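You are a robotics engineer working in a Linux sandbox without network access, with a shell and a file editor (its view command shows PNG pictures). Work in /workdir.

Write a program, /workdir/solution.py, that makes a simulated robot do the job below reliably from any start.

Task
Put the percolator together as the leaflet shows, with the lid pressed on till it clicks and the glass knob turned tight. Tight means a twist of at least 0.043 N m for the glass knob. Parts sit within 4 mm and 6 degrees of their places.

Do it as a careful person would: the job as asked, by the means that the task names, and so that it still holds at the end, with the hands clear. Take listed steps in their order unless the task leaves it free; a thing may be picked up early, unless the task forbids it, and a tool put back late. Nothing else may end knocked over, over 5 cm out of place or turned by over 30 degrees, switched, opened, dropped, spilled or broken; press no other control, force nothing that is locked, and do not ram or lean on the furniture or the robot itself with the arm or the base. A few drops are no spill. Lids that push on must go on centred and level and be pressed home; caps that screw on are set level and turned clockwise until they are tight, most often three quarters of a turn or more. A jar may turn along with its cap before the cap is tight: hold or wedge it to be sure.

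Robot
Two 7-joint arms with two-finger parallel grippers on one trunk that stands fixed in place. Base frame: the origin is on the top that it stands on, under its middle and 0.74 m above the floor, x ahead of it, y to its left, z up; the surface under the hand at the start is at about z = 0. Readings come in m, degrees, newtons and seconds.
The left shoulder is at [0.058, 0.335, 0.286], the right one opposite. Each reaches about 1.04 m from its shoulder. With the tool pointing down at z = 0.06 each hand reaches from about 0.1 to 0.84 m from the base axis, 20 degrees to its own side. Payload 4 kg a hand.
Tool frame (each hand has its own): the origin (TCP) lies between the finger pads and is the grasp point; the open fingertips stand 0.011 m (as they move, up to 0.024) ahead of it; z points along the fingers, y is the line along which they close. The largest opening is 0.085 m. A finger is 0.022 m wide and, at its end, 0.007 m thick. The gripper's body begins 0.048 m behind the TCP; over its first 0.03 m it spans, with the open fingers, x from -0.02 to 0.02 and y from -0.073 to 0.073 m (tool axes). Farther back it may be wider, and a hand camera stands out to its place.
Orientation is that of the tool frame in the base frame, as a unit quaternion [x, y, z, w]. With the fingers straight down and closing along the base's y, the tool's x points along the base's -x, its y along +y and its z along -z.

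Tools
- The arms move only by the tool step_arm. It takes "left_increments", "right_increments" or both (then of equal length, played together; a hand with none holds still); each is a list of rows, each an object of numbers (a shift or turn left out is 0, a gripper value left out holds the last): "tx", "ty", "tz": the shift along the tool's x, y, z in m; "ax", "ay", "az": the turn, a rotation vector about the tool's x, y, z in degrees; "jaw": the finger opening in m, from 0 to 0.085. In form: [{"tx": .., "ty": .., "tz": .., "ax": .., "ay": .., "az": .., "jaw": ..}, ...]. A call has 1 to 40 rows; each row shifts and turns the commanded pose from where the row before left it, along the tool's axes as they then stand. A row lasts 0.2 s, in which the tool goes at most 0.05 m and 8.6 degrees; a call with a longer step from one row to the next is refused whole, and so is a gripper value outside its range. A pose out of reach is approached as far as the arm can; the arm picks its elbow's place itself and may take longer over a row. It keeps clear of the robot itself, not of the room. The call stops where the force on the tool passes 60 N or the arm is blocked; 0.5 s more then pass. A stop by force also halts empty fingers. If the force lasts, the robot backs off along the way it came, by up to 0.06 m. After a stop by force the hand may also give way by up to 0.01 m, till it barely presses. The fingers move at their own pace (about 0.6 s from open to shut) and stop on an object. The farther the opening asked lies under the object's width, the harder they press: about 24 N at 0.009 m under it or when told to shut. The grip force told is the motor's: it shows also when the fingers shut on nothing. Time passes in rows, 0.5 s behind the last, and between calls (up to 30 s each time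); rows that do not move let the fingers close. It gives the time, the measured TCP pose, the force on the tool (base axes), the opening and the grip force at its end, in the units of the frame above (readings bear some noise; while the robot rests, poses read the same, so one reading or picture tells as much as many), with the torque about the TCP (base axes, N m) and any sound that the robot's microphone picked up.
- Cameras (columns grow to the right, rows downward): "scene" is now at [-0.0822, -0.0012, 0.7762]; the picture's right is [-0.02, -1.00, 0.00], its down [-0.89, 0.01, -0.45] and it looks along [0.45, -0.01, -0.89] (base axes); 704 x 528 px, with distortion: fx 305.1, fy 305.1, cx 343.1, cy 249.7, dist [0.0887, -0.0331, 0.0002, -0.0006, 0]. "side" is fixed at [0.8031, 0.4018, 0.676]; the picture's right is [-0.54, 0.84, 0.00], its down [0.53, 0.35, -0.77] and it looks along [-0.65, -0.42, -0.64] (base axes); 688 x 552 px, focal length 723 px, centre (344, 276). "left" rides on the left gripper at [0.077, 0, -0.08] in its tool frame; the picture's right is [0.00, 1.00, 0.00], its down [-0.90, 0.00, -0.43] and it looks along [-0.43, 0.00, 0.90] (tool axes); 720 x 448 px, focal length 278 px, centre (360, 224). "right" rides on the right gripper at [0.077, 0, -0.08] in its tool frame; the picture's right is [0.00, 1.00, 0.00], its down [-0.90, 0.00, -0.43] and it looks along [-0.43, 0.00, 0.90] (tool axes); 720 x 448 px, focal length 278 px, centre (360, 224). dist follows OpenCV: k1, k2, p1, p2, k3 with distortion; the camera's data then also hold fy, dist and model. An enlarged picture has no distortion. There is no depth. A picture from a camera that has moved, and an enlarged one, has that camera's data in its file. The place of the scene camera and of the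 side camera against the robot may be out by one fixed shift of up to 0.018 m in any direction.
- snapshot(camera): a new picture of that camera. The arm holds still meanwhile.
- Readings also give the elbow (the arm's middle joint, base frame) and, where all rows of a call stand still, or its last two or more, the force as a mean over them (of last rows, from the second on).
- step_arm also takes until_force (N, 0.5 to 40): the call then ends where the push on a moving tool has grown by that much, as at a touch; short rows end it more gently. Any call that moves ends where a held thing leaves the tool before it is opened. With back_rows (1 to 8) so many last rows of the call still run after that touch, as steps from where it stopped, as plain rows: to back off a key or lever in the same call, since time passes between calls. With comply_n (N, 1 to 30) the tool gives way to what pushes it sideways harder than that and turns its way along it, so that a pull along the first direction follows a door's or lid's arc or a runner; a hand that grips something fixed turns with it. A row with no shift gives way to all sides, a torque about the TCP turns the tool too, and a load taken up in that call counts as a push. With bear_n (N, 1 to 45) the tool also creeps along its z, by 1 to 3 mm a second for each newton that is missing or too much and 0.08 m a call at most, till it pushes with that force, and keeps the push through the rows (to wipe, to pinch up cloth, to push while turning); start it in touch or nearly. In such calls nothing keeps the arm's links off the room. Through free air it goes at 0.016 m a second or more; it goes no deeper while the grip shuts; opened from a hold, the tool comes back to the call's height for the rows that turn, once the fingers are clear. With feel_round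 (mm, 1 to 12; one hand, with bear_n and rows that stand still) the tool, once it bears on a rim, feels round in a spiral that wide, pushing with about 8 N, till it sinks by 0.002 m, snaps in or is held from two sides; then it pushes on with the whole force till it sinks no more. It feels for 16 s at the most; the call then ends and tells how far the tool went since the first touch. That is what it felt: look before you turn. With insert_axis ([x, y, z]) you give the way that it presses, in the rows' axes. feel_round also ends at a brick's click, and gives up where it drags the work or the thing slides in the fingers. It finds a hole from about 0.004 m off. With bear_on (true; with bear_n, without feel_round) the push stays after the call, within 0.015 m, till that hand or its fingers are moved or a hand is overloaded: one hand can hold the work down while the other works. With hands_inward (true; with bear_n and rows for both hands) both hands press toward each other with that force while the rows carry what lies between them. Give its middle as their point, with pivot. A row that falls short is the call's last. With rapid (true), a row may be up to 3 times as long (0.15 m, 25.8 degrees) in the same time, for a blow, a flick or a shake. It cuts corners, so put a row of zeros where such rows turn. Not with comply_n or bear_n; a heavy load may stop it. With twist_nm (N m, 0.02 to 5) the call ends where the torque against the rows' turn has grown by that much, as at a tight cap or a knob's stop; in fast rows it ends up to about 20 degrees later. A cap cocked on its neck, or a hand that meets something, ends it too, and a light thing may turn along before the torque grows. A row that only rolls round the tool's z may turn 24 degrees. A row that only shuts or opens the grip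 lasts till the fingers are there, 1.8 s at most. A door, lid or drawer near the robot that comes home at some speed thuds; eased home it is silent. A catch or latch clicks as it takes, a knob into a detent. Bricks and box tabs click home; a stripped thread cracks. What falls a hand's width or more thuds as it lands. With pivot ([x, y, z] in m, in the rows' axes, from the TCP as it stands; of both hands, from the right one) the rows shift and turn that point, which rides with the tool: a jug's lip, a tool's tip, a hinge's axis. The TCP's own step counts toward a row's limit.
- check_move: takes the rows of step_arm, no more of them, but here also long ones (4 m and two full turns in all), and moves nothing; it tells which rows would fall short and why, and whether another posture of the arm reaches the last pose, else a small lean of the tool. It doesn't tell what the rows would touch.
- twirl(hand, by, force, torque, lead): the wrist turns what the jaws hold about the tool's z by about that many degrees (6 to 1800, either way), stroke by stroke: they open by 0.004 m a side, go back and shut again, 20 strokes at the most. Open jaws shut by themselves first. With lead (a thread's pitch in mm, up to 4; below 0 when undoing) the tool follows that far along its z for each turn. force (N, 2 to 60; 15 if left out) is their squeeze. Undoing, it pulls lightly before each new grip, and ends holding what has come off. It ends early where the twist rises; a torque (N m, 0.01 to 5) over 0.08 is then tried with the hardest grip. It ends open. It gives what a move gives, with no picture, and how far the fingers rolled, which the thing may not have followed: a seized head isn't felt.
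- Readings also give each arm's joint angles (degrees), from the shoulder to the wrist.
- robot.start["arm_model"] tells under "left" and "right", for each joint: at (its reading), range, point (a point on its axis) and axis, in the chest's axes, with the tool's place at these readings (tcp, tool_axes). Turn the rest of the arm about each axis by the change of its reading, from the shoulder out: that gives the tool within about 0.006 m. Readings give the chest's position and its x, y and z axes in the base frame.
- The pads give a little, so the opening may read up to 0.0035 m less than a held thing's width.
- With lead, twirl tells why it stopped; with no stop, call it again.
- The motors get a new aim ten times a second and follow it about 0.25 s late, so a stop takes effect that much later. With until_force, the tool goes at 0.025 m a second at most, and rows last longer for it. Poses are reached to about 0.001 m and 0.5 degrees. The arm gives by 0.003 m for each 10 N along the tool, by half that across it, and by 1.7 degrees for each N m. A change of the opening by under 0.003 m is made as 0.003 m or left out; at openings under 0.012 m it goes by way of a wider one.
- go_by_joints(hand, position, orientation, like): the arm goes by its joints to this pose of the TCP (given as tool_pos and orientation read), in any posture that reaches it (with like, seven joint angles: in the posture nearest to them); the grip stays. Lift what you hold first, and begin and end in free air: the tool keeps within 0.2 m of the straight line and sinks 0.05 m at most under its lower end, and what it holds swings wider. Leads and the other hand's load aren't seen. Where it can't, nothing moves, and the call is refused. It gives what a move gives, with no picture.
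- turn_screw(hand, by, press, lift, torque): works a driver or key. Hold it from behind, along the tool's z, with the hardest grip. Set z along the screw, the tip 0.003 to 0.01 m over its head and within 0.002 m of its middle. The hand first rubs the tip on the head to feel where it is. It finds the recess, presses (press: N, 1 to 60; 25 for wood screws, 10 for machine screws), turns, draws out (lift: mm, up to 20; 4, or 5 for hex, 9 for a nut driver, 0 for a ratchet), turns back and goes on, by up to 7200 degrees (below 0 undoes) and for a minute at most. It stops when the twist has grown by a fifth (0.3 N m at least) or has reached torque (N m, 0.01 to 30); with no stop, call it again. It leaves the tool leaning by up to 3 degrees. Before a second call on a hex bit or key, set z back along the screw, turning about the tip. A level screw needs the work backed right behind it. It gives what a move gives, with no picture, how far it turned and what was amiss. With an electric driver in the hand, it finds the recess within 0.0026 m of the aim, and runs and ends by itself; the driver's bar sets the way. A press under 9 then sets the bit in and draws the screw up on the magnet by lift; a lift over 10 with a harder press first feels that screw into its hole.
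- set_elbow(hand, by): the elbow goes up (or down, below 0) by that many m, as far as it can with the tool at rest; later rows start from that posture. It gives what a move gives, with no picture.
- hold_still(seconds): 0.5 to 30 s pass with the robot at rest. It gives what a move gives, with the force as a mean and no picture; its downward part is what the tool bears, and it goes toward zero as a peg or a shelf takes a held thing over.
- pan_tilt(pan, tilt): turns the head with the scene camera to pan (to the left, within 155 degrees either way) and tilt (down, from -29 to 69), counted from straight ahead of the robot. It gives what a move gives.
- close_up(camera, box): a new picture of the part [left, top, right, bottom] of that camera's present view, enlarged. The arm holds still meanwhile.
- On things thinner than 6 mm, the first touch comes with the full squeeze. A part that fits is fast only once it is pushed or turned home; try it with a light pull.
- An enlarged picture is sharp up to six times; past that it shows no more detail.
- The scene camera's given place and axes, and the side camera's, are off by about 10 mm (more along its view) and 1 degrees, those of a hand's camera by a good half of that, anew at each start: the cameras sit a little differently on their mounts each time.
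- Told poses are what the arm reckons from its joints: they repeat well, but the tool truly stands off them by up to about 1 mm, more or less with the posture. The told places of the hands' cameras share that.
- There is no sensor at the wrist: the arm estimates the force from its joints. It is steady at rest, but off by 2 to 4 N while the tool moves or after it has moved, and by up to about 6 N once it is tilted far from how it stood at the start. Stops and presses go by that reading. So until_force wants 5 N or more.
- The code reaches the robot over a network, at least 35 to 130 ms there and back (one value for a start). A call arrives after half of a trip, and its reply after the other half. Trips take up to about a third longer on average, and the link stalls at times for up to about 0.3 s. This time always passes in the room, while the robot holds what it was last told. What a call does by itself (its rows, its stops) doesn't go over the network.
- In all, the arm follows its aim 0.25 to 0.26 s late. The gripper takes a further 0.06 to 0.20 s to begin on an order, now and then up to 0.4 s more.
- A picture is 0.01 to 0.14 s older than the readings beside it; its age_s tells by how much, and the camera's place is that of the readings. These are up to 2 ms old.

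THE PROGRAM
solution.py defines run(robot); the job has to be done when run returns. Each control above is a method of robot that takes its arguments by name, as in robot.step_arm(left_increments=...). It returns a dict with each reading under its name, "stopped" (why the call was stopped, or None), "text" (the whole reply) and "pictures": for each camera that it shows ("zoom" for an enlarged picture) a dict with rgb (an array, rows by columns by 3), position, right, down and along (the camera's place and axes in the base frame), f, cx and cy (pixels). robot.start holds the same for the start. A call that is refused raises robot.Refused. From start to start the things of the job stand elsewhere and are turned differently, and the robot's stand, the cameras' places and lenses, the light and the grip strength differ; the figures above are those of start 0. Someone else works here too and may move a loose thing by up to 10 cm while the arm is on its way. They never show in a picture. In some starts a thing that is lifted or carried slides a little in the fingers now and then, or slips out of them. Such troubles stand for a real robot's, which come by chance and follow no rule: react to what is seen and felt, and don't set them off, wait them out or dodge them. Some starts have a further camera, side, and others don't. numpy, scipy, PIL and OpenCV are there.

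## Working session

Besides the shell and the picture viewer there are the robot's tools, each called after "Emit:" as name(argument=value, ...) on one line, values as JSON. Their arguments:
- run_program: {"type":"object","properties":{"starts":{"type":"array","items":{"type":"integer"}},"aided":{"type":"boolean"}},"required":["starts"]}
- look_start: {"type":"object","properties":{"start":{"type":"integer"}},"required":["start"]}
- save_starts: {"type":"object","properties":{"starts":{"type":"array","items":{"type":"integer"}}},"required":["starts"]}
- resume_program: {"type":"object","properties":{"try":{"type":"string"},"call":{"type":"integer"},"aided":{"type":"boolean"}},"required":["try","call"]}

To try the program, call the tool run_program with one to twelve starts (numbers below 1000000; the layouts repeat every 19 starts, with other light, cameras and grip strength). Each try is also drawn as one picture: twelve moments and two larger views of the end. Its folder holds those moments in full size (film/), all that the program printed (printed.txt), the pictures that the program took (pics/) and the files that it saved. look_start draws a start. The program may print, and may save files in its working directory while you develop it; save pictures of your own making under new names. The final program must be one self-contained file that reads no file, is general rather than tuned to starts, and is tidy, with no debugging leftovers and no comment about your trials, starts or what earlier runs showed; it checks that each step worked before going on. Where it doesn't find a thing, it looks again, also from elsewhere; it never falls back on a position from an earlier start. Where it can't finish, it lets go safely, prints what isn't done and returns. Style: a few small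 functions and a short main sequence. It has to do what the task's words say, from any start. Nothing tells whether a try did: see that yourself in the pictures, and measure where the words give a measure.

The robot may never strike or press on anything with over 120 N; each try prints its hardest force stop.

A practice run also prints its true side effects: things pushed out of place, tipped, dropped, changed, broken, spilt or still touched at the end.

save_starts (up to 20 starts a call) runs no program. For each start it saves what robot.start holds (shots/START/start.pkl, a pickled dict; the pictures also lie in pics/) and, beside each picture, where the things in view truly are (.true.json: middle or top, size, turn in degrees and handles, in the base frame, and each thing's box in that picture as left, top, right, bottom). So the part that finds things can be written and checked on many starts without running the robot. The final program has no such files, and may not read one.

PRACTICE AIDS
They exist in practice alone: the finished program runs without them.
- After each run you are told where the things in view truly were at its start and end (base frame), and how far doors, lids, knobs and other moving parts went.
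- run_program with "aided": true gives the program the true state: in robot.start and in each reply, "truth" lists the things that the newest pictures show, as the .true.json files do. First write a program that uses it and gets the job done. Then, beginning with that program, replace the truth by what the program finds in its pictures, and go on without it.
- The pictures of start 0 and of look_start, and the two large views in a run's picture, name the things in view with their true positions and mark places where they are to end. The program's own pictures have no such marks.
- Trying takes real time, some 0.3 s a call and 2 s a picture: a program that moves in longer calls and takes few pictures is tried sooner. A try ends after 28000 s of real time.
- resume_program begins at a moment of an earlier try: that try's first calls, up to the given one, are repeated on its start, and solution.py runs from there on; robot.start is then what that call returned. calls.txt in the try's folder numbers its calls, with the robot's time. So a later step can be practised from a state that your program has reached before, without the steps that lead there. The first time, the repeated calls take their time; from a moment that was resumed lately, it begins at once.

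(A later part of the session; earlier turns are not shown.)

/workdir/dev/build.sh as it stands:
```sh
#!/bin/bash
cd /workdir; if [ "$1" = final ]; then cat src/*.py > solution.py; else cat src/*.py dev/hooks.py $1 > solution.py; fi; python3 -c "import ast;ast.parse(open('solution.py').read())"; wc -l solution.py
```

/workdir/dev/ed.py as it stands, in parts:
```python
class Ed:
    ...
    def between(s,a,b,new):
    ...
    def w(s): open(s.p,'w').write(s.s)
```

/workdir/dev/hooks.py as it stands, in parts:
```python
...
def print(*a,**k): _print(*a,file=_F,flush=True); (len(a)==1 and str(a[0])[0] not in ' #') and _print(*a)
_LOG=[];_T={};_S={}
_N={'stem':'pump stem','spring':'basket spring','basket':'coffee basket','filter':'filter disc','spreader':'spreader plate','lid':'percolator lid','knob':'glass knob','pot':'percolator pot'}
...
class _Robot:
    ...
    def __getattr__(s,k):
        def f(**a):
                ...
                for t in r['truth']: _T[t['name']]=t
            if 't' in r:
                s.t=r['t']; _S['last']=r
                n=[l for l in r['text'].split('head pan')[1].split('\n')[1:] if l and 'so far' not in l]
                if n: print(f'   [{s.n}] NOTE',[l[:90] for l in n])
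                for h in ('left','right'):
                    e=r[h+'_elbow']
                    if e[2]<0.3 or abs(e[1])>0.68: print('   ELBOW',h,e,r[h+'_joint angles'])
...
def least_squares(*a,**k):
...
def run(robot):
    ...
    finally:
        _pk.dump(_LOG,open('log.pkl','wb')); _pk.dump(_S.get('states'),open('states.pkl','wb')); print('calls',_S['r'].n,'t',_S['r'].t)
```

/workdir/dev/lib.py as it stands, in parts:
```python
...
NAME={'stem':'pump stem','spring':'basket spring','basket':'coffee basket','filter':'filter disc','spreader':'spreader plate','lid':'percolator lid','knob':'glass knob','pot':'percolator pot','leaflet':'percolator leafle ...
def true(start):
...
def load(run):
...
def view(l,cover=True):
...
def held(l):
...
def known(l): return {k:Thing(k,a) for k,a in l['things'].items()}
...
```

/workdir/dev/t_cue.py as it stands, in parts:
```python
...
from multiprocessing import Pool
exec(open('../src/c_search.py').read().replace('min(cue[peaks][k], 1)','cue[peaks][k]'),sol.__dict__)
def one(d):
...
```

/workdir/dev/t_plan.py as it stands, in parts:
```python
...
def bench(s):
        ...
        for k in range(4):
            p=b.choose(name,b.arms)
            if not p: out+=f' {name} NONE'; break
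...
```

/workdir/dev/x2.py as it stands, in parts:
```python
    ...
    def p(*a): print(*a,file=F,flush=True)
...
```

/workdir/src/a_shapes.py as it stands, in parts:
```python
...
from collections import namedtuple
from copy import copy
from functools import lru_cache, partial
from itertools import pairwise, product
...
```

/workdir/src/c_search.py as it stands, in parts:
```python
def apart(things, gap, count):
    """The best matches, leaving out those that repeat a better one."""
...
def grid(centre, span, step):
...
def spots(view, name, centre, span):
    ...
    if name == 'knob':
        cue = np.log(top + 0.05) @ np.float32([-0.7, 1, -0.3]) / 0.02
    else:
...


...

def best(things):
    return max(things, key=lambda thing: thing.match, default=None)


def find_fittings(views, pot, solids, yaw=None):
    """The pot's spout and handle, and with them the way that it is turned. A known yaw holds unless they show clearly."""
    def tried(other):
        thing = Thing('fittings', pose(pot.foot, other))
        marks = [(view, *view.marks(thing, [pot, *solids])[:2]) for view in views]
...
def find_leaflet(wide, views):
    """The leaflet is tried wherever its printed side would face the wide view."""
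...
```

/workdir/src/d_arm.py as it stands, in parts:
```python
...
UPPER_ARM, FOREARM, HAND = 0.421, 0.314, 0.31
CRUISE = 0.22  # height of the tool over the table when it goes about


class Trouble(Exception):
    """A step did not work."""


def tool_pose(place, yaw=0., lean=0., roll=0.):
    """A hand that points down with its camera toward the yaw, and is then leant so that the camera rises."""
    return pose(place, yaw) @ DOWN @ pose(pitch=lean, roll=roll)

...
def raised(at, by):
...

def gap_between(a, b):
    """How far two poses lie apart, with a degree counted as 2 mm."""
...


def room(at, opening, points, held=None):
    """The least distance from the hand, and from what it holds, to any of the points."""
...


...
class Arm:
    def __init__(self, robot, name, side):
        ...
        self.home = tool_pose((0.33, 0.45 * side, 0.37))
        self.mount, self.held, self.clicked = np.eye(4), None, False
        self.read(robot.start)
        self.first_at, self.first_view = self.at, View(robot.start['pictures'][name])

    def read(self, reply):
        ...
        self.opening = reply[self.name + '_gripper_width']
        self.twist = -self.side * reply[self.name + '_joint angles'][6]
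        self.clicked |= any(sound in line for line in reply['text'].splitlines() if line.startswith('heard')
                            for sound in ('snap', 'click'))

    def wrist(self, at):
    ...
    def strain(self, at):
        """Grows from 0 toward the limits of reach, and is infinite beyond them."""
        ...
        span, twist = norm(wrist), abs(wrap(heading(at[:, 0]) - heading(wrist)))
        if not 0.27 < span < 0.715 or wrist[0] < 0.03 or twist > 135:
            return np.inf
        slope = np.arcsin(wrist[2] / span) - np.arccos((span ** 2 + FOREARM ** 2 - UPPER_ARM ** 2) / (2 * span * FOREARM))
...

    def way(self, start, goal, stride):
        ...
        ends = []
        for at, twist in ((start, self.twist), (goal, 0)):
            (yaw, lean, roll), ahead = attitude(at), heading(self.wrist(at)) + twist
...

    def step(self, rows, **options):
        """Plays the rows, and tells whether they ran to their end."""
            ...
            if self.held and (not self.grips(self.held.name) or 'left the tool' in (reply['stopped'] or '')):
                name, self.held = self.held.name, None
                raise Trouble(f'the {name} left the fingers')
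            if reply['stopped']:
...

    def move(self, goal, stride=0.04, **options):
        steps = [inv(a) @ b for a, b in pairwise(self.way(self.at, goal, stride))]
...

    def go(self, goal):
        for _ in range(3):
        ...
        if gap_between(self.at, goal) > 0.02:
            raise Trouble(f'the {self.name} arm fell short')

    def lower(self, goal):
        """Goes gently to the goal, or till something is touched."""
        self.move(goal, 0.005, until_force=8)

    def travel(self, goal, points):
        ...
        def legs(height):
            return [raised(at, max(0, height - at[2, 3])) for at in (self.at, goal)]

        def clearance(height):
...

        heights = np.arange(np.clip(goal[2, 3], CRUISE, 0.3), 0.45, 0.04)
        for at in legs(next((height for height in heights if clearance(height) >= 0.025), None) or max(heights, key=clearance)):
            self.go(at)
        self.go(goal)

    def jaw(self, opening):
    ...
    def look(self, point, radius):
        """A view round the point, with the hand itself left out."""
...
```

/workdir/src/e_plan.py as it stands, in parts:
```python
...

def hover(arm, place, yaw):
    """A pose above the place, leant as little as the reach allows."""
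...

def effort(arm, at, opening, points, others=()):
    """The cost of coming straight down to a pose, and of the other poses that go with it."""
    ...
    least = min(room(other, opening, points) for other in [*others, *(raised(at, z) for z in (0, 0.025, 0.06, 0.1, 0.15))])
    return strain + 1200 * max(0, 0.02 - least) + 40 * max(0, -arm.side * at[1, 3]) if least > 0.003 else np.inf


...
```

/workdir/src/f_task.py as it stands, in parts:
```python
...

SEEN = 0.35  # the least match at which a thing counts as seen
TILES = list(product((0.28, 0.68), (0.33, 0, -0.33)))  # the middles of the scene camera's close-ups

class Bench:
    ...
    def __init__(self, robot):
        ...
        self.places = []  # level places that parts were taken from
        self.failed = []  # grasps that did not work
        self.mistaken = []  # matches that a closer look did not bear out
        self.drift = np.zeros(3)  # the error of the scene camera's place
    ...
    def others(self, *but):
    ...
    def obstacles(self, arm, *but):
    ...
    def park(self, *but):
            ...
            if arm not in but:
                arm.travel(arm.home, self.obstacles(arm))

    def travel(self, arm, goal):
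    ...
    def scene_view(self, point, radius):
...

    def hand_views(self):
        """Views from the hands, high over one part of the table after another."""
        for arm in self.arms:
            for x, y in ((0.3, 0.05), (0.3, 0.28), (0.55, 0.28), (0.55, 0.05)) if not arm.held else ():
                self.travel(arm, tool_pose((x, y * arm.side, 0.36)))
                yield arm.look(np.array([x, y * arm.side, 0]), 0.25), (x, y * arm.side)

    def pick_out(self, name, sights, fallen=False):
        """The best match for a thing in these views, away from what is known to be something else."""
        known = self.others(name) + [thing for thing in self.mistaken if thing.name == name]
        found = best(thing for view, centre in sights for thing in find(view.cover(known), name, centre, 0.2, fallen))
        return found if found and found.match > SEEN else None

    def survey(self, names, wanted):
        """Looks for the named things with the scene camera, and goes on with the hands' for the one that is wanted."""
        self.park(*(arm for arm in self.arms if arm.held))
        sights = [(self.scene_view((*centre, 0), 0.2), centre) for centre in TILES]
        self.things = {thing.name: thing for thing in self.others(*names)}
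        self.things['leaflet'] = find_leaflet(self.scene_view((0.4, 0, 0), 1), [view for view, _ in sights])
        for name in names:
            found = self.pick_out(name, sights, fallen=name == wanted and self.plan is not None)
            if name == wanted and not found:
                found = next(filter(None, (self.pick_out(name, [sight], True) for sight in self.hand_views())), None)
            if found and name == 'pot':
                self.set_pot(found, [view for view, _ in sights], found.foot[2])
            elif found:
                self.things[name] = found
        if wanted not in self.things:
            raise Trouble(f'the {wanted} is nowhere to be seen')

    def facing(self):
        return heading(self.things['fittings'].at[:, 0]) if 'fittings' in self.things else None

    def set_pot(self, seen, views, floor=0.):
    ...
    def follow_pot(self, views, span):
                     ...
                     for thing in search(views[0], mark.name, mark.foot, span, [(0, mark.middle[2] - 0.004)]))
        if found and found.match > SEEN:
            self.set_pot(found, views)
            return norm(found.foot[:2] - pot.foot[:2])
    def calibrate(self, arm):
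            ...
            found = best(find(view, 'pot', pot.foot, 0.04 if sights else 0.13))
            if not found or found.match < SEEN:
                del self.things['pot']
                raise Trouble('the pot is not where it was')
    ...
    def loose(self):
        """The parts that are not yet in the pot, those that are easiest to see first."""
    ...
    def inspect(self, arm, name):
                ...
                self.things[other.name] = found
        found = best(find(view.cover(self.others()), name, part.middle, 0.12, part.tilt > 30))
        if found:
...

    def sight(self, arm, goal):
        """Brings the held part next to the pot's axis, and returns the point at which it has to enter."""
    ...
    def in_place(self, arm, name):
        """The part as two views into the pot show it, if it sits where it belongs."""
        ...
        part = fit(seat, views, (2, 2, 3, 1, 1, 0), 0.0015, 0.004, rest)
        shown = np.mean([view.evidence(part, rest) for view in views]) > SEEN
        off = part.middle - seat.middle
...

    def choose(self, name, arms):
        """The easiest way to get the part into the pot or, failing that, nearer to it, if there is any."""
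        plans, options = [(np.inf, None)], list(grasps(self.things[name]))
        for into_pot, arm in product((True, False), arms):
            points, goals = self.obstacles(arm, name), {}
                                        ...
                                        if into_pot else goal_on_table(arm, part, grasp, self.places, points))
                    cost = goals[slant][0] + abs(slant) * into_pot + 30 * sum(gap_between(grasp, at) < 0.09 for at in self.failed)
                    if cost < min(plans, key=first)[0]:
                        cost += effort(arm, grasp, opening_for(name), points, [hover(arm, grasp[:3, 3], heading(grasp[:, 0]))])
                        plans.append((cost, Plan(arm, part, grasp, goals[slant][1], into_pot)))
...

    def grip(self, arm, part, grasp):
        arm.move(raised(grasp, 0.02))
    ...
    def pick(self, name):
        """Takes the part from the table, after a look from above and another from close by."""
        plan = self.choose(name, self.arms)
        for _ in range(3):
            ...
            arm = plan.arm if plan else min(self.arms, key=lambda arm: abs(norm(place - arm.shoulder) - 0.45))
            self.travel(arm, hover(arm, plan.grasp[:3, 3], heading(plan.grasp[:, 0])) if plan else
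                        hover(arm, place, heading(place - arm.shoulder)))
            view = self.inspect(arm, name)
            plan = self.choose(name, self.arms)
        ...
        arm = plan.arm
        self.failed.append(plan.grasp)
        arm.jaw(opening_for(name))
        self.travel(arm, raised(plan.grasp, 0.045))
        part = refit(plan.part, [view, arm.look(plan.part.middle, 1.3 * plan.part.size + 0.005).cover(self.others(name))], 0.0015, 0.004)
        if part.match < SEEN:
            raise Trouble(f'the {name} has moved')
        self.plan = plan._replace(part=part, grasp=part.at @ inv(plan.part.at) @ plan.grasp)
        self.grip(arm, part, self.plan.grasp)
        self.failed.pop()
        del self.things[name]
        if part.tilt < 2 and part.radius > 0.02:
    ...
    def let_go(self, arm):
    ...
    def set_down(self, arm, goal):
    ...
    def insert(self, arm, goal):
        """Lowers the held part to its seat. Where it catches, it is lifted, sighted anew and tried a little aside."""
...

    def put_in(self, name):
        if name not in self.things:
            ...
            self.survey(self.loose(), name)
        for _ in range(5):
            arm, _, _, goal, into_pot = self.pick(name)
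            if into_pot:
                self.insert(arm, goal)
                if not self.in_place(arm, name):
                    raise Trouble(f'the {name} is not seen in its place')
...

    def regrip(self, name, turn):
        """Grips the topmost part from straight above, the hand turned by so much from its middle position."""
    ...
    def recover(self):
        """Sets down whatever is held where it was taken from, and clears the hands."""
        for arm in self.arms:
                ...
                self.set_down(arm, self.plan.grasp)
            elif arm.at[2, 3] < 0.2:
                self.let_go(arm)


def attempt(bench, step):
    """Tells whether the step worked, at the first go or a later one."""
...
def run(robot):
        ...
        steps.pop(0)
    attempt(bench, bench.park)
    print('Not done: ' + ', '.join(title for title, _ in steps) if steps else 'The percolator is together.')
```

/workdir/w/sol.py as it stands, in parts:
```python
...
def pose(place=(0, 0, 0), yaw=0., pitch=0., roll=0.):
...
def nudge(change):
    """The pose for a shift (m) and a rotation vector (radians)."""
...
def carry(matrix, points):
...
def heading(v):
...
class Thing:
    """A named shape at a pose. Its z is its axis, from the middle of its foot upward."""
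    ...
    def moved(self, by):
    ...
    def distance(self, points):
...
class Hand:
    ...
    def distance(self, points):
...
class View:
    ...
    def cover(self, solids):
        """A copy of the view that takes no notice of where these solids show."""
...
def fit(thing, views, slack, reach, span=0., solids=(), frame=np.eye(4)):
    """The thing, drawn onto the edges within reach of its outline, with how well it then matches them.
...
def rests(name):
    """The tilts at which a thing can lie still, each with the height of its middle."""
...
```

View /workdir/w/a.png

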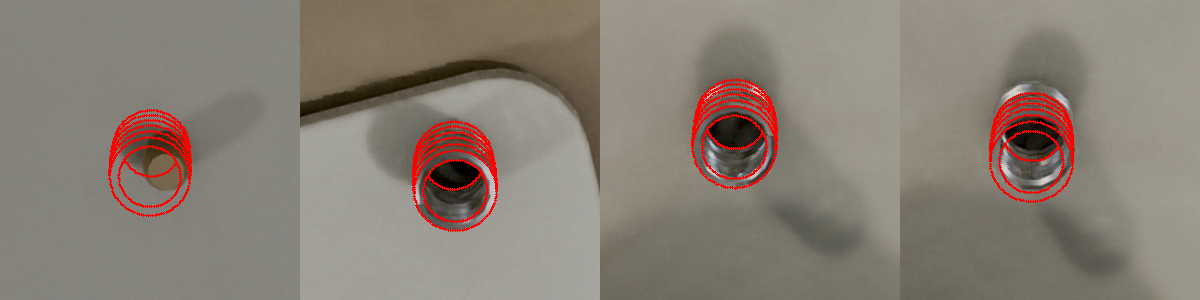

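```bash
cd /workdir/dev && export OMP_NUM_THREADS=1 OPENBLAS_NUM_THREADS=1 && cat > t_cal.py <<'E'
from lib import *
from multiprocessing import Pool
def one(d):
    run=d.split('/')[-1]; L=load(run); out=[]; I=[i for i,l in enumerate(L) if l['name'] in('calibrate',) and l['cam']!='scene']
    G=[]
    for i in I:
        if G and G[-1][-1]==i-1 and L[i]['cam']==L[i-1]['cam']: G[-1].append(i)
        else: G.append([i])
    for g in G:
        S=[]; ms=[]
        for k,i in enumerate(g[:5]):
            l=L[i]; v=view(l); pot=known(l)['pot']
            f=best(find(v,'pot',pot.foot,0.04 if k else 0.13)); f=fit(f,[v],(5,5,10,1,1,0),0.0015,0.005)
            S.append((v.told,carry(v.to_camera,f.top))); ms.append(round(f.match,2))
        def misses(guess):
            rim=[*guess[6:],pot.height]
            return np.concatenate([carry(told@nudge(guess[:6]),p)-rim for told,p in S]+[guess[:6]*0.02])
        s=least_squares(misses,[0]*6+[*pot.foot[:2]],x_scale=0.01)
        r=s.fun[:15].reshape(5,3)*1e3; k=norm(r,axis=1).argmax()
        out.append(f"{run} {g[0]} {l['cam']} worst {k} {r[k].round(1)} all {norm(r,axis=1).round(1)} m {np.array(ms)} x {(s.x[:3]*1e3).round(1)} {np.degrees(s.x[3:6]).round(2)}")
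    return out
if __name__=='__main__':
    with Pool(2) as p:
        for o in p.imap(one,sorted(sum((glob.glob(f'/workdir/runs/{r}*') for r in sys.argv[1:]),[]))): print(*o,sep='\n',flush=True)
E
timeout 550 python3 t_cal.py 019
```

```text
019_start0 8 left worst 1 [-0.2 -0.   0.2] all [0.2 0.3 0.1 0.2 0.2] m [0.84 0.78 0.97 0.84 0.81] x [ 5.9  5.4 10.2] [-0.62 -0.34  0.49]
019_start0 14 right worst 0 [ 0.  -0.2 -1.5] all [1.5 0.2 0.4 0.5 0.5] m [0.83 0.81 0.93 0.81 0.79] x [ 4.2  0.7 -6.3] [ 0.56 -0.39 -0.24]
019_start1 8 left worst 2 [-0.  -0.   0.4] all [0.2 0.  0.4 0.3 0.2] m [0.89 0.84 0.96 0.85 0.82] x [-5.  -3.2  2.8] [-0.29 -1.05 -0.22]
019_start1 14 right worst 0 [-0.1 -0.1 -0.5] all [0.5 0.2 0.2 0.1 0.2] m [0.81 0.81 0.94 0.91 0.76] x [-0.3 -8.6 -0. ] [ 0.23 -0.42 -0.23]
019_start10 8 left worst 3 [0.1 0.  0.6] all [0.5 0.2 0.2 0.6 0.2] m [0.77 0.83 0.93 0.84 0.76] x [-2.   0.4 -5.9] [-0.46 -0.13  0.25]
019_start10 14 right worst 0 [-0.1 -0.  -1.7] all [1.7 0.6 0.4 0.5 0.4] m [0.86 0.86 0.94 0.9  0.79] x [0.1 0.  5.1] [ 0.05 -0.37 -0.14]
019_start10 27 left worst 3 [-0.2  0.2  0.4] all [0.3 0.2 0.3 0.5 0.1] m [0.77 0.82 0.93 0.85 0.76] x [-1.7  0.7 -5.6] [-0.36 -0.14  0.45]
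019_start10 33 right worst 0 [-0.1 -0.2 -1.9] all [2.  0.5 0.5 0.6 0.5] m [0.86 0.85 0.93 0.9  0.79] x [ 1.  -0.2  5.2] [ 0.05 -0.65  0.04]
019_start10 46 left worst 0 [-0.2 -0.1 -0.5] all [0.5 0.1 0.2 0.3 0.3] m [0.77 0.82 0.93 0.84 0.76] x [-2.2  0.4 -5.7] [-0.42 -0.04  0.13]
019_start10 52 right worst 0 [-0.1  0.1 -1.2] all [1.2 0.4 0.1 0.1 0.6] m [0.87 0.85 0.94 0.89 0.79] x [-0.  -0.   5.5] [ 0.08 -0.31  0.16]
019_start13 8 left worst 1 [-0.   0.2 -0.4] all [0.3 0.4 0.2 0.3 0.2] m [0.91 0.8  0.96 0.81 0.81] x [ 2.8  0.8 -7.2] [ 0.07 -0.04 -0.02]
019_start13 14 right worst 2 [0.1 0.3 0.3] all [0.3 0.2 0.4 0.2 0.2] m [0.81 0.85 0.92 0.81 0.82] x [-4.8 -1.4  8.8] [-0.16 -0.1  -0.27]
019_start2 8 left worst 1 [-0.  -0.1 -0.3] all [0.1 0.3 0.3 0.2 0.2] m [0.77 0.88 0.96 0.83 0.77] x [-4.3 -1.3  5.3] [0.01 0.39 0.07]
019_start2 14 right worst 3 [-0.2  0.1  0.3] all [0.3 0.2 0.2 0.4 0.3] m [0.93 0.85 0.95 0.88 0.9 ] x [ 1.9 -4.7 11.3] [ 0.06 -0.07  0.25]
019_start3 8 left worst 0 [-0.1  0.1 -1.1] all [1.1 0.5 0.2 0.4 0.2] m [0.84 0.89 0.91 0.82 0.84] x [-1.1  3.3 -4.3] [-0.37  0.45  0.27]
019_start3 14 right worst 0 [-0.2 -0.2 -0.5] all [0.5 0.2 0.5 0.1 0.2] m [0.88 0.84 0.94 0.86 0.87] x [ 0.8 -1.4  2.1] [-0.34  0.36 -0.49]
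019_start6 8 left worst 0 [ 0.1  0.1 -0.5] all [0.6 0.4 0.3 0.3 0.2] m [0.82 0.8  0.93 0.87 0.79] x [-2.4  7.  10.1] [-0.13  0.39  0.11]
019_start6 14 right worst 3 [-0.2 -0.2  0.2] all [0.1 0.3 0.3 0.3 0.2] m [0.79 0.88 0.95 0.77 0.79] x [ 1.2  6.3 -1.9] [0.14 0.35 0.05]
019_start7 8 left worst 0 [ 0.   0.1 -0.2] all [0.2 0.2 0.2 0.2 0.2] m [0.83 0.88 0.94 0.79 0.82] x [-0.   1.5 -7.2] [-0.27  0.38 -0.19]
019_start7 14 right worst 0 [-0.1 -0.2 -0.5] all [0.6 0.1 0.3 0.2 0.2] m [0.86 0.84 0.93 0.89 0.79] x [-2.  -0.   6.2] [ 0.65  0.19 -0.08]
```

```bash
cd /workdir && cp -r src w/src_019 && cat dev/ed.py && python3 - <<'E'
import sys; sys.path.insert(0,'dev')
from ed import Ed
Ed('src/d_arm.py').r('''CRUISE = 0.22  # height of the tool over the table when it goes about
''','''CRUISE = 0.22  # height of the tool over the table when it goes about
AT_HOME = [-23, -3, 0, 98, 0, 85, 23]  # the joint angles of a parked arm
''').r('''class Trouble(Exception):
    """A step did not work."""
''','''class Trouble(Exception):
    """A step did not work."""


class OutOfReach(Trouble):
    """An arm stayed short of where it was sent."""
''').r('''        self.mount, self.held, self.clicked = np.eye(4), None, False
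''','''        self.mount, self.held, self.clicked = np.eye(4), None, False
        self.tried = []  # grasps and goals that have not got the present part in
''').r('''        self.twist = -self.side * reply[self.name + '_joint angles'][6]
''','''        self.joints = np.array(reply[self.name + '_joint angles'])
''').r('''        if not 0.27 < span < 0.715 or wrist[0] < 0.03 or twist > 135:
''','''        from_other_arm = np.hypot(wrist[0], wrist[1] + 2 * self.shoulder[1])
        if not 0.27 < span < 0.715 or wrist[0] < 0.03 or twist > 135 or from_other_arm < 0.19:
''').r('((start, self.twist), (goal, 0))','((start, -self.side * self.joints[6]), (goal, 0))'
).r('''                name, self.held = self.held.name, None
''','''                name, self.held, self.tried = self.held.name, None, []
''').r('''            raise Trouble(f'the {self.name} arm fell short')
''','''            raise OutOfReach(f'the {self.name} arm fell short')
''').r('''        self.move(goal, 0.005, until_force=8)
''','''        if self.move(goal, 0.005, until_force=8) and gap_between(self.at, goal) > 0.012:
            raise OutOfReach(f'the {self.name} arm fell short')
''').r('''        heights = np.arange(np.clip(goal[2, 3], CRUISE, 0.3), 0.45, 0.04)
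        for at in legs(next((height for height in heights if clearance(height) >= 0.025), None) or max(heights, key=clearance)):
            self.go(at)
        self.go(goal)
''','''        if gap_between(*legs(1)) > 0.02:
            heights = np.arange(np.clip(goal[2, 3], CRUISE, 0.3), 0.45, 0.04)
            for at in legs(next((z for z in heights if clearance(z) >= 0.025), 0) or max(heights, key=clearance)):
                self.go(at)
        self.go(goal)

    def wound(self):
        """How far the shoulder's two turning joints have run against each other."""
        return abs(self.joints[2])

    def park(self, points):
        """Goes home, and there brings the joints back to the middle of their ranges."""
        with suppress(OutOfReach):
            self.travel(self.home, points)
        if abs(self.joints - AT_HOME).max() > 30:
            self.go(raised(self.at, max(0, 0.35 - self.at[2, 3])))
            turn = Rotation.from_matrix(self.home[:3, :3]).as_quat().tolist()
            self.read(self.robot.go_by_joints(hand=self.name, position=self.home[:3, 3].tolist(), orientation=turn, like=AT_HOME))
''').r('''    def wound(self):
        """How far the shoulder's two turning joints have run against each other."""
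        return abs(self.joints[2])

''','').w()
Ed('src/a_shapes.py').r('from copy import copy\n','from contextlib import suppress\nfrom copy import copy\n').w()
Ed('src/e_plan.py').r('''    return strain + 1200 * max(0, 0.02 - least) + 40 * max(0, -arm.side * at[1, 3]) if least > 0.003 else np.inf
''','''    strain += 40 * max(0, -arm.side * at[1, 3]) + sum(2 + 15 * (gap_between(at, other) < 0.09) for other in arm.tried)
    return strain + 1200 * max(0, 0.02 - least) if least > 0.003 else np.inf
''').w()
Ed('src/c_search.py').r('np.float32([-0.7, 1, -0.3]) / 0.02','np.float32([-0.7, 1, -0.3]) / 0.014').r('''def best(things):
    return max(things, key=lambda thing: thing.match, default=None)
''','''def best(things):
    return max(things, key=lambda thing: thing.match, default=None)


def seen(thing):
    """Whether a match is good enough to go by. The edges of glass are faint."""
    return thing is not None and thing.match > (0.22 if thing.name == 'knob' else 0.35)
''').w()
e=Ed('src/f_task.py')
e.r('''SEEN = 0.35  # the least match at which a thing counts as seen
''','')
e.r('''        self.failed = []  # grasps that did not work
''','')
e.r('''                arm.travel(arm.home, self.obstacles(arm))
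''','''                arm.park(self.obstacles(arm))
''')
e.between('    def hand_views(self):','    def facing(self):','''    def hand_views(self):
        """Close-ups from the hands, high over one part of the table after another."""
        for (x, y), arm in product(((0.3, 0.1), (0.3, 0.35), (0.55, 0.35), (0.55, 0.1)), self.arms):
            if not arm.held:
                self.travel(arm, tool_pose((x, y * arm.side, 0.36)))
                yield [(arm.look(centre, 0.12), centre, 0.1) for centre in grid((x, y * arm.side), 0.09, 0.18)]

    def pick_out(self, name, sights, fallen):
        """The best match for a thing in these views, away from what is known to be something else."""
        found = [thing for view, centre, span in sights for thing in find(view.cover(self.others(name)), name, centre, span, fallen)]
        found = best(thing for thing in found if all(norm(thing.middle - place) > 0.02 for place in self.mistaken))
        return found if seen(found) else None

    def survey(self, names, wanted):
        """Looks for the named things with the scene camera, and goes on with the hands' for the one that is wanted."""
        self.park(*(arm for arm in self.arms if arm.held))
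        sights = [(self.scene_view((*centre, 0), 0.2), centre, 0.2) for centre in TILES]
        views = [view for view, *_ in sights]
        self.things = {thing.name: thing for thing in self.others(*names)}
        self.things['leaflet'] = find_leaflet(self.scene_view((0.4, 0, 0), 1), views)
        for name in names:
            found = self.pick_out(name, sights, fallen=name == wanted and self.plan is not None)
            if name == wanted and not found:
                found = next(filter(None, (self.pick_out(name, nearer, True) for nearer in self.hand_views())), None)
            if found and name == 'pot':
                self.set_pot(found, views, found.foot[2])
            elif found:
                self.things[name] = found
        if wanted not in self.things:
            self.mistaken = []
            raise Trouble(f'the {wanted} is nowhere to be seen')

''')
e.r('''        if found and found.match > SEEN:
            self.set_pot(found, views)''','''        if seen(found):
            self.set_pot(found, views)''')
e.r('''            if not found or found.match < SEEN:
                del self''','''            if not seen(found):
                del self''')
e.r('''x_scale=0.01)
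        if abs(solved.fun).max() > 0.0015:''','''x_scale=0.01, loss='soft_l1', f_scale=0.0005)
        if abs(solved.fun).max() > 0.004:''')
e.r('''        if found and found.match > SEEN:
            self.drift''','''        if seen(found):
            self.drift''')
e.between('''        found = best(find(view.cover(self.others()), name, part.middle, 0.12''','''    def sight(self''','''        for guess in apart(find(view.cover(self.others()), name, part.middle, 0.12, part.tilt > 30), 0.04, 3):
            view = arm.look(guess.middle, 1.3 * guess.size + 0.015).cover(self.others())
            found = best(find(view, name, guess.middle, 0.015, part.tilt > 30))
            if seen(found):
                self.things[name] = found
                return view
        self.mistaken.append(part.middle)
        raise Trouble(f'the {name} is not where it was seen')

''')
e.r("for view in views]) > SEEN","for view in views]) > 0.35")
e.r(" + abs(slant) * into_pot + 30 * sum(gap_between(grasp, at) < 0.09 for at in self.failed)"," + abs(slant) * into_pot")
e.r("        self.failed.append(plan.grasp)\n","        arm.tried.append(plan.grasp)\n")
e.r("        if part.match < SEEN:\n","        if not seen(part):\n")
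e.r("        self.failed.pop()\n","        arm.tried.append(plan.goal)\n")
e.r("self.mistaken = []  # matches that a closer look did not bear out","self.mistaken = []  # places where a closer look did not bear out a match")
e.between('    def put_in(self, name):','    def regrip(','''    def bring(self, name):
        """Takes the part to the pot, after setting it upright or within easier reach where that is needed."""
        for _ in range(5):
            arm, _, _, goal, into_pot = self.pick(name)
            if into_pot:
                return self.insert(arm, goal)
            self.set_down(arm, goal)
        raise Trouble(f'the {name} does not stand up')

    def put_in(self, name):
        taken = name not in self.things and self.plan and self.plan.part.name == name
        if not (taken and self.in_place(self.plan.arm, name)):
            if name not in self.things:
                self.survey(self.loose(), name)
            self.bring(name)
            if not self.in_place(self.plan.arm, name):
                raise Trouble(f'the {name} is not seen in its place')
        self.done.append(name)
        self.mistaken = []
        for arm in self.arms:
            arm.tried = []

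''')
e.r('''            elif arm.at[2, 3] < 0.2:
                self.let_go(arm)
''','''            elif arm.at[2, 3] < 0.2:
                self.let_go(arm)
        self.park()
''').r('and clears the hands.','and parks the arms.')
e.r('''    for _ in range(5):
        try:
            bench.recover()
            step()
''','''    for retry in range(8):
        try:
            if retry:
                bench.recover()
            step()
''')
e.r("    attempt(bench, bench.park)\n","    attempt(bench, bench.recover)\n")
e.w()
Ed('dev/hooks.py').r('''                for h in ('left','right'):
''','''                for l in r['text'].split('\\n'):
                    if 'out of reach' in l: print(f'   [{s.n}] SHORT',l[:6],l[50:190])
                _J.append(r['left_joint angles']+r['right_joint angles'])
                if k=='go_by_joints': print(f'   [{s.n}] UNWIND',a['hand'],_J[-2][7*(a['hand']=='right'):][:7] if len(_J)>1 else '',r[a['hand']+'_joint angles'])
                for h in ('left','right'):
''').r("_LOG=[];","_LOG=[];_J=[];").r("print('calls',","print('   JOINTS',np.min(_J,0).round(),np.max(_J,0).round()); np.save('joints.npy',_J); print('calls',").w()
E
grep -n "SEEN" src/*.py; cd dev; export OMP_NUM_THREADS=1 OPENBLAS_NUM_THREADS=1; timeout 550 python3 t_plan.py "range(19)"
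```

```text
class Ed:
    def __init__(s,f): s.p='/workdir/'+f; s.s=open(s.p).read()
    def r(s,a,b):
        assert s.s.count(a)==1,(s.s.count(a),a); s.s=s.s.replace(a,b); return s
    def between(s,a,b,new):
        i=s.s.index(a); j=s.s.index(b,i) if b else len(s.s); s.s=s.s[:i]+new+s.s[j:]; return s
    def w(s): open(s.p,'w').write(s.s)
 0 |ste l 0,-0 d0 |spr l 15,-0 d28 |bas l -30,-0 d0 |fil r 120,10 d24 |spr l -75,10 d0 |lid r 0,-10 d0 |kno l 30,-20 d0 8s
 1 |ste l -15,-0 d-0 |spr l 15,-0 d28 |bas r 75,-0 d0 |fil r -45,-10 d28 |spr l -75,10 d0 |lid r 0,-8 d0 |kno r -15,-30 d0 8s
 2 |ste l 15,-0 d-0 |spr l -15,-0 d28 |bas r 120,0 d0 |fil l 15,-10 d28 |spr l -45,-0 d0 |lid r 15,-0 d0 |kno l -75,-0 d0 8s
 3 |ste l -15,-0 d0 |spr r 60,-0 d28 |bas r 75,-0 d0 |fil l -0,-20 d26 |spr r 45,-0 d0 |lid r -15,-0 d0 |kno r -15,-30 d0 8s
 4 |ste l 0,-0 d0 |spr l 45,-0 d28 |bas l -30,-0 d0 |fil l -30,-0 d28 |spr l -75,-0 d0 |lid r 0,-0 d-0 |kno r -0,-20 d0 9s
 5 |ste l -15,-0 d-0 |spr l -15,-0 d28 |bas r 75,-0 d0 |fil l -0,-20 d26 |spr r 30,-0 d0 |lid r 0,-8 d0 |kno r 30,-0 d0 11s
 6 |ste l -60,-0 d0 |spr l -45,-0 d28 |bas r 45,-0 d0 |fil r 60,-0 d28 |spr r 15,-0 d0 |lid r 0,30 d0 |kno l -100,-22 ->t90 [-60.  10.] [ 0.3  -0.04  0.02] |kno r 120,70 d-0 15s
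 7 |ste l 0,-0 d-0 |spr l 15,-0 d28 |bas l -15,-0 d0 |fil l -15,-20 d26 |spr r 15,-0 d0 |lid l -75,-2 d0 |kno l -120,10 d0 10s
 8 |ste l -15,-0 d-0 |spr l -30,-0 d28 |bas l -45,-0 d0 |fil l -0,-10 d28 |spr l -75,-0 d0 |lid r 0,-7 d0 |kno r -0,-10 d-0 9s
 9 |ste l -15,-0 d0 |spr l -15,-0 d28 |bas r 75,-0 d0 |fil r 105,10 d24 |spr r 30,-0 d0 |lid l -75,-2 d0 |kno l 30,-20 d0 10s
10 |ste l 0,-0 d0 |spr l -90,70 ->t0 [ -0. -20.] [0.39 0.34 0.01] |spr l -0,0 d28 |bas l -15,-0 d0 |fil l -0,-20 d26 |spr r 45,-0 d0 |lid r -0,-18 d-0 |kno r 135,60 ->t90 [ -0. -30.] [ 0.31 -0.12  0.02] |kno l 180,-30 ->t0 [-90.  60.] [0.42 0.21 0.01] |kno l -15,-0 d0 32s
11 |ste l -30,-0 d0 |spr l -30,-0 d28 |bas l -45,-0 d0 |fil r 75,-0 d28 |spr r -60,-0 d0 |lid r -15,-6 d0 |kno r -15,-20 d-0 11s
12 |ste l -15,-0 d-0 |spr l -0,-10 d34 |bas r 75,-0 d-0 |fil r 90,10 d24 |spr r 30,-0 d0 |lid r 0,-9 d-0 |kno r -15,-20 d0 9s
13 |ste l -45,-0 d-0 |spr r 45,-0 d28 |bas r 75,-0 d0 |fil r -30,-10 d28 |spr l -75,-0 d0 |lid r 0,-7 d-0 |kno r -15,-30 d0 8s
14 |ste r 60,-0 d0 |spr l -45,-0 d28 |bas l -30,-0 d0 |fil r 75,-0 d28 |spr r 15,-10 d0 |lid r -15,-0 d-0 |kno r -15,-10 d-0 10s
15 |ste l 0,-0 d-0 |spr l -15,-0 d28 |bas r 75,-0 d-0 |fil l -0,-20 d26 |spr l -75,10 d0 |lid r -15,-8 d-0 |kno r -15,-20 d0 8s
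16 |ste l -15,-0 d-0 |spr l -30,-0 d28 |bas l -45,-0 d0 |fil r 75,-0 d28 |spr l -75,-0 d0 |lid r 15,-0 d0 |kno r -0,-20 d0 10s
17 |ste l 0,-0 d0 |spr l 105,0 d28 |bas l -30,-0 d0 |fil l 15,-20 d26 |spr l -75,-0 d0 |lid r 0,-8 d-0 |kno r -0,-20 d-0 11s
18 |ste l 15,-0 d-0 |spr l 0,-0 d28 |bas r 135,0 d0 |fil l 15,-20 d26 |spr r 45,-0 d0 |lid r 15,-0 d0 |kno l -75,10 d0 7s
```

```bash
cd /workdir && python3 - <<'E'
import sys; sys.path.insert(0,'dev')
from ed import Ed
Ed('src/d_arm.py').r('''def room(at, opening''','''def rows_through(poses):
    steps = [inv(a) @ b for a, b in pairwise(poses)]
    rows = [np.r_[step[:3, 3], Rotation.from_matrix(step[:3, :3]).as_rotvec(degrees=True)] for step in steps]
    return [dict(zip(('tx', 'ty', 'tz', 'ax', 'ay', 'az'), row.tolist())) for row in rows]


def room(at, opening''').between('    def move(self, goal','    def go(self','''    def reaches(self, stops):
        """Whether the robot itself holds that the arm can go through these poses."""
        poses = [self.at]
        for stop in stops:
            way = self.way(poses[-1], stop, 0.04)
            poses += [way[len(way) * k // 4] for k in (1, 2, 3)] + [stop]
        return 'fall short' not in self.robot.check_move(**{self.name + '_increments': rows_through(poses)})['text']

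    def move(self, goal, stride=0.04, **options):
        return self.step(rows_through(self.way(self.at, goal, stride)), **options)

''').r("((start, -self.side * self.joints[6]), (goal, 0))","((start, -self.side * self.joints[6] * (start is self.at)), (goal, 0))"
).r('''def gap_between(a, b):''','''def aloft(at, height=CRUISE):
    return raised(at, max(0, height - at[2, 3]))


def gap_between(a, b):''').r("return [raised(at, max(0, height - at[2, 3])) for at in (self.at, goal)]","return aloft(self.at, height), aloft(goal, height)"
).r("self.go(raised(self.at, max(0, 0.35 - self.at[2, 3])))","self.go(aloft(self.at, 0.35))").w()
e=Ed('src/f_task.py')
e.r("    def choose(self, name, arms):","    def easiest(self, name):").r("product((True, False), arms)","product((True, False), self.arms)")
e.r('''    def grip(self, arm, part, grasp):''','''    def choose(self, name):
        """The easiest plan that is within reach all the way."""
        for _ in range(4):
            plan = self.easiest(name)
            if not plan:
                return None
            arm, _, grasp, goal, _ = plan
            self.park(arm)
            if arm.reaches([aloft(arm.at), hover(arm, grasp), aloft(grasp), grasp, aloft(grasp), aloft(goal), goal]):
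                return plan
            arm.tried += [grasp, goal]

    def grip(self, arm, part, grasp):''')
e.r("[hover(arm, grasp[:3, 3], heading(grasp[:, 0]))]","[hover(arm, grasp)]")
e.r('''            self.travel(arm, hover(arm, plan.grasp[:3, 3], heading(plan.grasp[:, 0])) if plan else
                        hover(arm, place, heading(place - arm.shoulder)))
''','''            self.travel(arm, hover(arm, plan.grasp if plan else tool_pose(place, heading(place - arm.shoulder))))
''')
e.s=e.s.replace("self.choose(name, self.arms)","self.choose(name)")
e.w()
Ed('src/e_plan.py').between('def hover(','def effort','''def hover(arm, grasp):
    """A pose from which to look down on a grasp, leant as little as the reach allows."""
    place = aloft(raised(grasp, 0.1))[:3, 3]
    poses = [tool_pose(place, heading(grasp[:, 0]), lean) for lean in (0, 10, -10, 20, -20, 30, -30, 40)]
    return next((at for at in poses if arm.strain(at) < np.inf), poses[0])


''').w()
Ed('dev/t_plan.py').r("b.choose(name,b.arms)","b.easiest(name)").w()
Ed('dev/hooks.py').r("            if 't' in r:\n","            if k=='check_move' and 'short' in r['text']: print('   CHECK',r['text'][:200])\n            if 't' in r:\n").w()
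E
python3 - <<'E'
import sys; sys.path.insert(0,'/workdir/dev')
from lib import *
P={k:np.array([true(s)[k]['c'] for s in range(19)]) for k in NAME}
for k,v in P.items(): print(k,v.min(0).round(2),v.max(0).round(2))
E
```

```text
stem [0.21 0.04 0.07] [0.42 0.42 0.08]
spring [0.24 0.06 0.01] [0.42 0.32 0.02]
basket [ 0.2  -0.05  0.03] [0.42 0.3  0.03]
filter [ 0.19 -0.1   0.02] [0.41 0.41 0.02]
spreader [ 0.2  -0.26  0.01] [ 0.72 -0.06  0.02]
lid [ 0.14 -0.46  0.02] [ 0.85 -0.07  0.02]
knob [ 0.17 -0.4   0.02] [0.71 0.16 0.02]
pot [ 0.2  -0.09  0.06] [0.54 0.1  0.06]
leaflet [ 0.5  -0.13  0.13] [0.62 0.27 0.13]
```

```bash
cd /workdir/dev && export OMP_NUM_THREADS=1 OPENBLAS_NUM_THREADS=1 && cat > t_mc.py <<'E'
from t_plan import *
from multiprocessing import Pool
def one(seed):
    rng=np.random.default_rng(seed); s=seed%19; b=bench(s); name=list(PARTS)[rng.integers(7)] if len(sys.argv)<4 else sys.argv[3]; fallen=sys.argv[2]=='fallen'
    if fallen and len(sys.argv)<4: name=['stem','spring','basket','knob'][rng.integers(4)]
    for k in PARTS:
        if k==name: break
        t=b.things.pop(k); b.done.append(k)
        if t.tilt<2 and t.radius>0.02: b.places.append(t.foot)
    t0=b.things.pop(name); pts=b.obstacles(b.arms[0])
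    if t0.tilt<2 and t0.radius>0.02 and fallen: b.places.append(t0.foot)
    while True:
        a=rng.uniform(0,6.283); c=t0.middle[:2]+rng.uniform(0.05,0.1)*np.array([np.cos(a),np.sin(a)])
        R=rests(name); tilt,h=R[rng.integers(1,len(R))] if fallen else R[0]
        if name=='basket' and fallen: tilt,h=R[1]
        t=Thing(name,pose((*c,h),rng.uniform(0,360),tilt)@pose(-Thing(name).middle))
        if t.distance(pts).min()>0.005 and min(norm(c-x.middle[:2])-x.radius for x in b.others('leaflet','fittings'))>t.radius and min(norm(c-x.shoulder[:2]) for x in b.arms)>0.07+t.radius: break
    b.things[name]=t; out=f'{seed} L{s} {name} {c.round(2)} t{tilt} h{heading(t.axis):.0f}'; t0=time.time()
    for k in range(5):
        p=b.easiest(name)
        if not p: out+=' NONE'; break
        g=attitude(p.grasp); out+=f" |{p.arm.name[0]} {g[0]:.0f},{g[1]:.0f}"
        new=p.part.moved(p.goal@inv(p.grasp))
        if p.into_pot: out+=f" d{(new.foot[2]-PARTS[name].seat)*1e3:.0f}"; break
        b.things[name]=new; out+=f' ->t{new.tilt:.0f} {new.foot[:2].round(2)}'
    else: out+=' LOOP'
    return out+f' {time.time()-t0:.0f}s'
if __name__=='__main__':
    with Pool(2) as p:
        for o in p.imap(one,eval(sys.argv[1])): print(o,flush=True)
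E
timeout 570 python3 t_mc.py "range(400)" up > ../w/mc_up.txt; wc -l ../w/mc_up.txt; grep -c -e "->" ../w/mc_up.txt; grep -E "NONE|LOOP" ../w/mc_up.txt;  grep -e "->" ../w/mc_up.txt | head -20
```

```text
400 ../w/mc_up.txt
5
32 L13 knob [ 0.13 -0.41] t0 h0 NONE 3s
45 L7 knob [ 0.16 -0.36] t0 h0 NONE 5s
367 L6 lid [ 0.93 -0.11] t0 h0 NONE 0s
368 L7 knob [ 0.15 -0.36] t0 h0 NONE 5s
202 L12 spring [0.22 0.35] t0 h0 |r 90,30 ->t0 [0.37 0.28] |l -5,0 d28 5s
213 L4 spring [0.25 0.35] t0 h0 |l -0,-30 ->t0 [0.38 0.31] |l -0,-0 d28 3s
255 L8 spring [0.33 0.17] t0 h0 |l 30,-20 ->t0 [0.41 0.23] |l -17,0 d28 17s
288 L3 spring [0.18 0.33] t0 h0 |l -0,-30 ->t0 [0.34 0.26] |l -15,0 d28 3s
328 L5 spring [0.36 0.13] t0 h0 |l 75,-30 ->t0 [0.37 0.28] |l -5,0 d28 18s
```

```bash
cd /workdir/dev && export OMP_NUM_THREADS=1 OPENBLAS_NUM_THREADS=1 && python3 - <<'E'
from ed import Ed
Ed('src/e_plan.py').r("LEANS = (-35, 71)","LEANS = (-41, 71)").w()
Ed('src/f_task.py').r("abs(slant) <= 35","abs(slant) <= 40").w()
E
python3 t_mc.py "[32,45,368]" up; timeout 540 python3 t_mc.py "range(200)" fallen > ../w/mc_f.txt; wc -l ../w/mc_f.txt; grep -cE "NONE|LOOP" ../w/mc_f.txt; grep -E "NONE|LOOP" ../w/mc_f.txt | head -40; grep -vE "NONE|LOOP" ../w/mc_f.txt | head -20
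```

```text
32 L13 knob [ 0.13 -0.41] t0 h0 |r -45,-40 d-0 0s
45 L7 knob [ 0.16 -0.36] t0 h0 |r -15,-40 d0 1s
368 L7 knob [ 0.15 -0.36] t0 h0 |r -15,-40 d-0 1s
181 ../w/mc_f.txt
82
0 L0 basket [0.25 0.21] t88 h-67 NONE 1s
1 L1 basket [0.29 0.19] t88 h112 NONE 0s
6 L6 basket [0.27 0.  ] t88 h-5 NONE 0s
7 L7 basket [0.37 0.11] t88 h108 NONE 0s
13 L13 knob [ 0.25 -0.46] t180 h28 |r -92,70 ->t90 [ 0.24 -0.22] |r 30,-20 ->t90 [0.33 0.15] |l 60,-10 ->t90 [0.21 0.12] |l -60,-10 ->t90 [0.34 0.12] |l -30,-10 ->t90 [0.21 0.12] LOOP 38s
15 L15 basket [0.26 0.14] t88 h-154 NONE 0s
16 L16 basket [0.22 0.16] t88 h-136 NONE 0s
20 L1 spring [0.29 0.17] t90 h-172 NONE 4s
23 L4 basket [0.27 0.15] t88 h-125 NONE 0s
25 L6 stem [0.27 0.07] t99 h132 |l -48,-11 ->t99 [0.25 0.01] NONE 2s
30 L11 stem [0.36 0.21] t99 h-147 |l 33,-11 ->t99 [0.47 0.15] NONE 3s
32 L13 stem [0.28 0.05] t99 h165 NONE 3s
33 L14 spring [0.3  0.26] t90 h-174 NONE 3s
36 L17 stem [0.32 0.29] t99 h-167 NONE 0s
37 L18 basket [0.22 0.25] t88 h115 NONE 0s
39 L1 basket [0.18 0.19] t88 h-151 NONE 0s
40 L2 basket [0.32 0.25] t88 h122 NONE 0s
43 L5 basket [0.31 0.23] t88 h-149 NONE 0s
45 L7 basket [0.21 0.14] t88 h-176 NONE 0s
47 L9 basket [0.23 0.1 ] t88 h-12 NONE 1s
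49 L11 spring [0.32 0.08] t90 h-135 NONE 7s
51 L13 knob [ 0.17 -0.33] t90 h-77 NONE 1s
52 L14 basket [0.47 0.18] t88 h6 NONE 0s
56 L18 basket [0.35 0.31] t88 h-164 NONE 0s
57 L0 basket [0.16 0.18] t88 h142 NONE 0s
59 L2 basket [0.28 0.24] t88 h67 NONE 0s
62 L5 basket [0.26 0.13] t88 h-110 NONE 0s
64 L7 knob [ 0.16 -0.32] t90 h-51 NONE 1s
67 L10 spring [0.34 0.2 ] t90 h107 NONE 2s
68 L11 spring [0.42 0.05] t90 h-135 |l -135,10 ->t90 [0.4  0.19] NONE 10s
69 L12 basket [0.17 0.17] t88 h172 NONE 0s
70 L13 spring [0.25 0.17] t90 h-13 NONE 7s
71 L14 spring [0.27 0.26] t90 h-131 NONE 3s
78 L2 spring [0.49 0.2 ] t90 h-59 NONE 4s
81 L5 spring [0.35 0.3 ] t90 h-140 NONE 1s
86 L10 basket [0.45 0.28] t88 h133 NONE 1s
87 L11 basket [0.29 0.06] t88 h154 NONE 0s
88 L12 stem [0.34 0.2 ] t99 h-112 NONE 3s
89 L13 basket [0.21 0.05] t88 h-166 NONE 0s
90 L14 spring [0.34 0.22] t90 h-108 NONE 7s
2 L2 spring [0.39 0.33] t90 h33 |l 33,-40 ->t0 [0.42 0.41] |l 13,0 d28 3s
3 L3 stem [0.4 0.3] t99 h172 |l -8,-21 ->t99 [0.38 0.32] |l -120,-29 ->t0 [0.34 0.26] |l -22,-0 d-0 3s
4 L4 knob [ 0.18 -0.29] t90 h63 |l -117,50 d0 0s
5 L5 knob [ 0.45 -0.25] t122 h19 |r 19,-2 ->t90 [ 0.29 -0.16] |l -60,50 d0 9s
8 L8 spring [0.48 0.15] t90 h-76 |l -76,10 ->t90 [0.4  0.24] |l -30,-20 ->t0 [0.41 0.24] |l -13,-0 d28 11s
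9 L9 knob [ 0.16 -0.24] t180 h-102 |r 48,-30 ->t90 [ 0.31 -0.23] |r -90,10 ->t90 [0.23 0.18] |l -120,-20 ->t0 [0.37 0.27] |l -17,0 d0 20s
10 L10 knob [0.2  0.04] t122 h-175 |r -175,-2 ->t90 [ 0.28 -0.12] |r -30,-40 ->t0 [ 0.3  -0.12] |r 39,0 d0 23s
11 L11 stem [0.47 0.26] t99 h25 |l 25,-39 ->t0 [0.41 0.18] |l -26,-0 d-0 3s
12 L12 spring [0.36 0.29] t90 h65 |l 65,-40 ->t0 [0.37 0.28] |l -8,0 d28 2s
14 L14 knob [ 0.22 -0.31] t122 h-129 |l 51,-8 ->t90 [0.31 0.05] |l 30,-40 ->t90 [0.41 0.19] |r 180,-30 ->t0 [ 0.29 -0.26] |r 15,-10 d-0 28s
17 L17 knob [ 0.28 -0.25] t180 h77 |r 92,60 ->t90 [ 0.27 -0.16] |l -150,-10 ->t90 [0.28 0.23] |l -30,-20 ->t0 [0.3  0.22] |l -28,-0 d0 24s
18 L18 spring [0.34 0.26] t90 h30 |l 30,-40 ->t0 [0.37 0.42] |l 21,0 d28 2s
19 L0 spring [0.4  0.13] t90 h22 |l 22,10 ->t90 [0.36 0.32] |l -90,-40 ->t0 [0.36 0.31] |l 0,0 d28 6s
21 L2 knob [ 0.19 -0.28] t122 h-133 |r 47,-38 ->t122 [ 0.38 -0.05] |r 30,2 ->t90 [ 0.38 -0.05] |l -150,-40 ->t0 [ 0.37 -0.06] |l -56,0 d0 21s
22 L3 spring [0.15 0.28] t90 h-53 |r -53,-20 ->t90 [0.33 0.27] |l -30,-30 ->t0 [0.34 0.26] |l -14,-0 d28 7s
24 L5 spring [0.4  0.25] t90 h-65 |l -65,-30 ->t0 [0.37 0.28] |l -18,0 d28 5s
26 L7 spring [0.37 0.3 ] t90 h-103 |l -103,-20 ->t0 [0.37 0.31] |l -8,0 d28 4s
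27 L8 basket [0.26 0.2 ] t88 h-25 |r 155,58 d16 0s
28 L9 knob [ 0.24 -0.37] t180 h18 |r -12,-30 ->t90 [ 0.31 -0.23] |r -90,10 ->t90 [0.23 0.18] |l -120,-20 ->t0 [0.37 0.27] |l -17,0 d0 20s
29 L10 stem [0.43 0.38] t99 h142 |l -38,69 d0 0s
```

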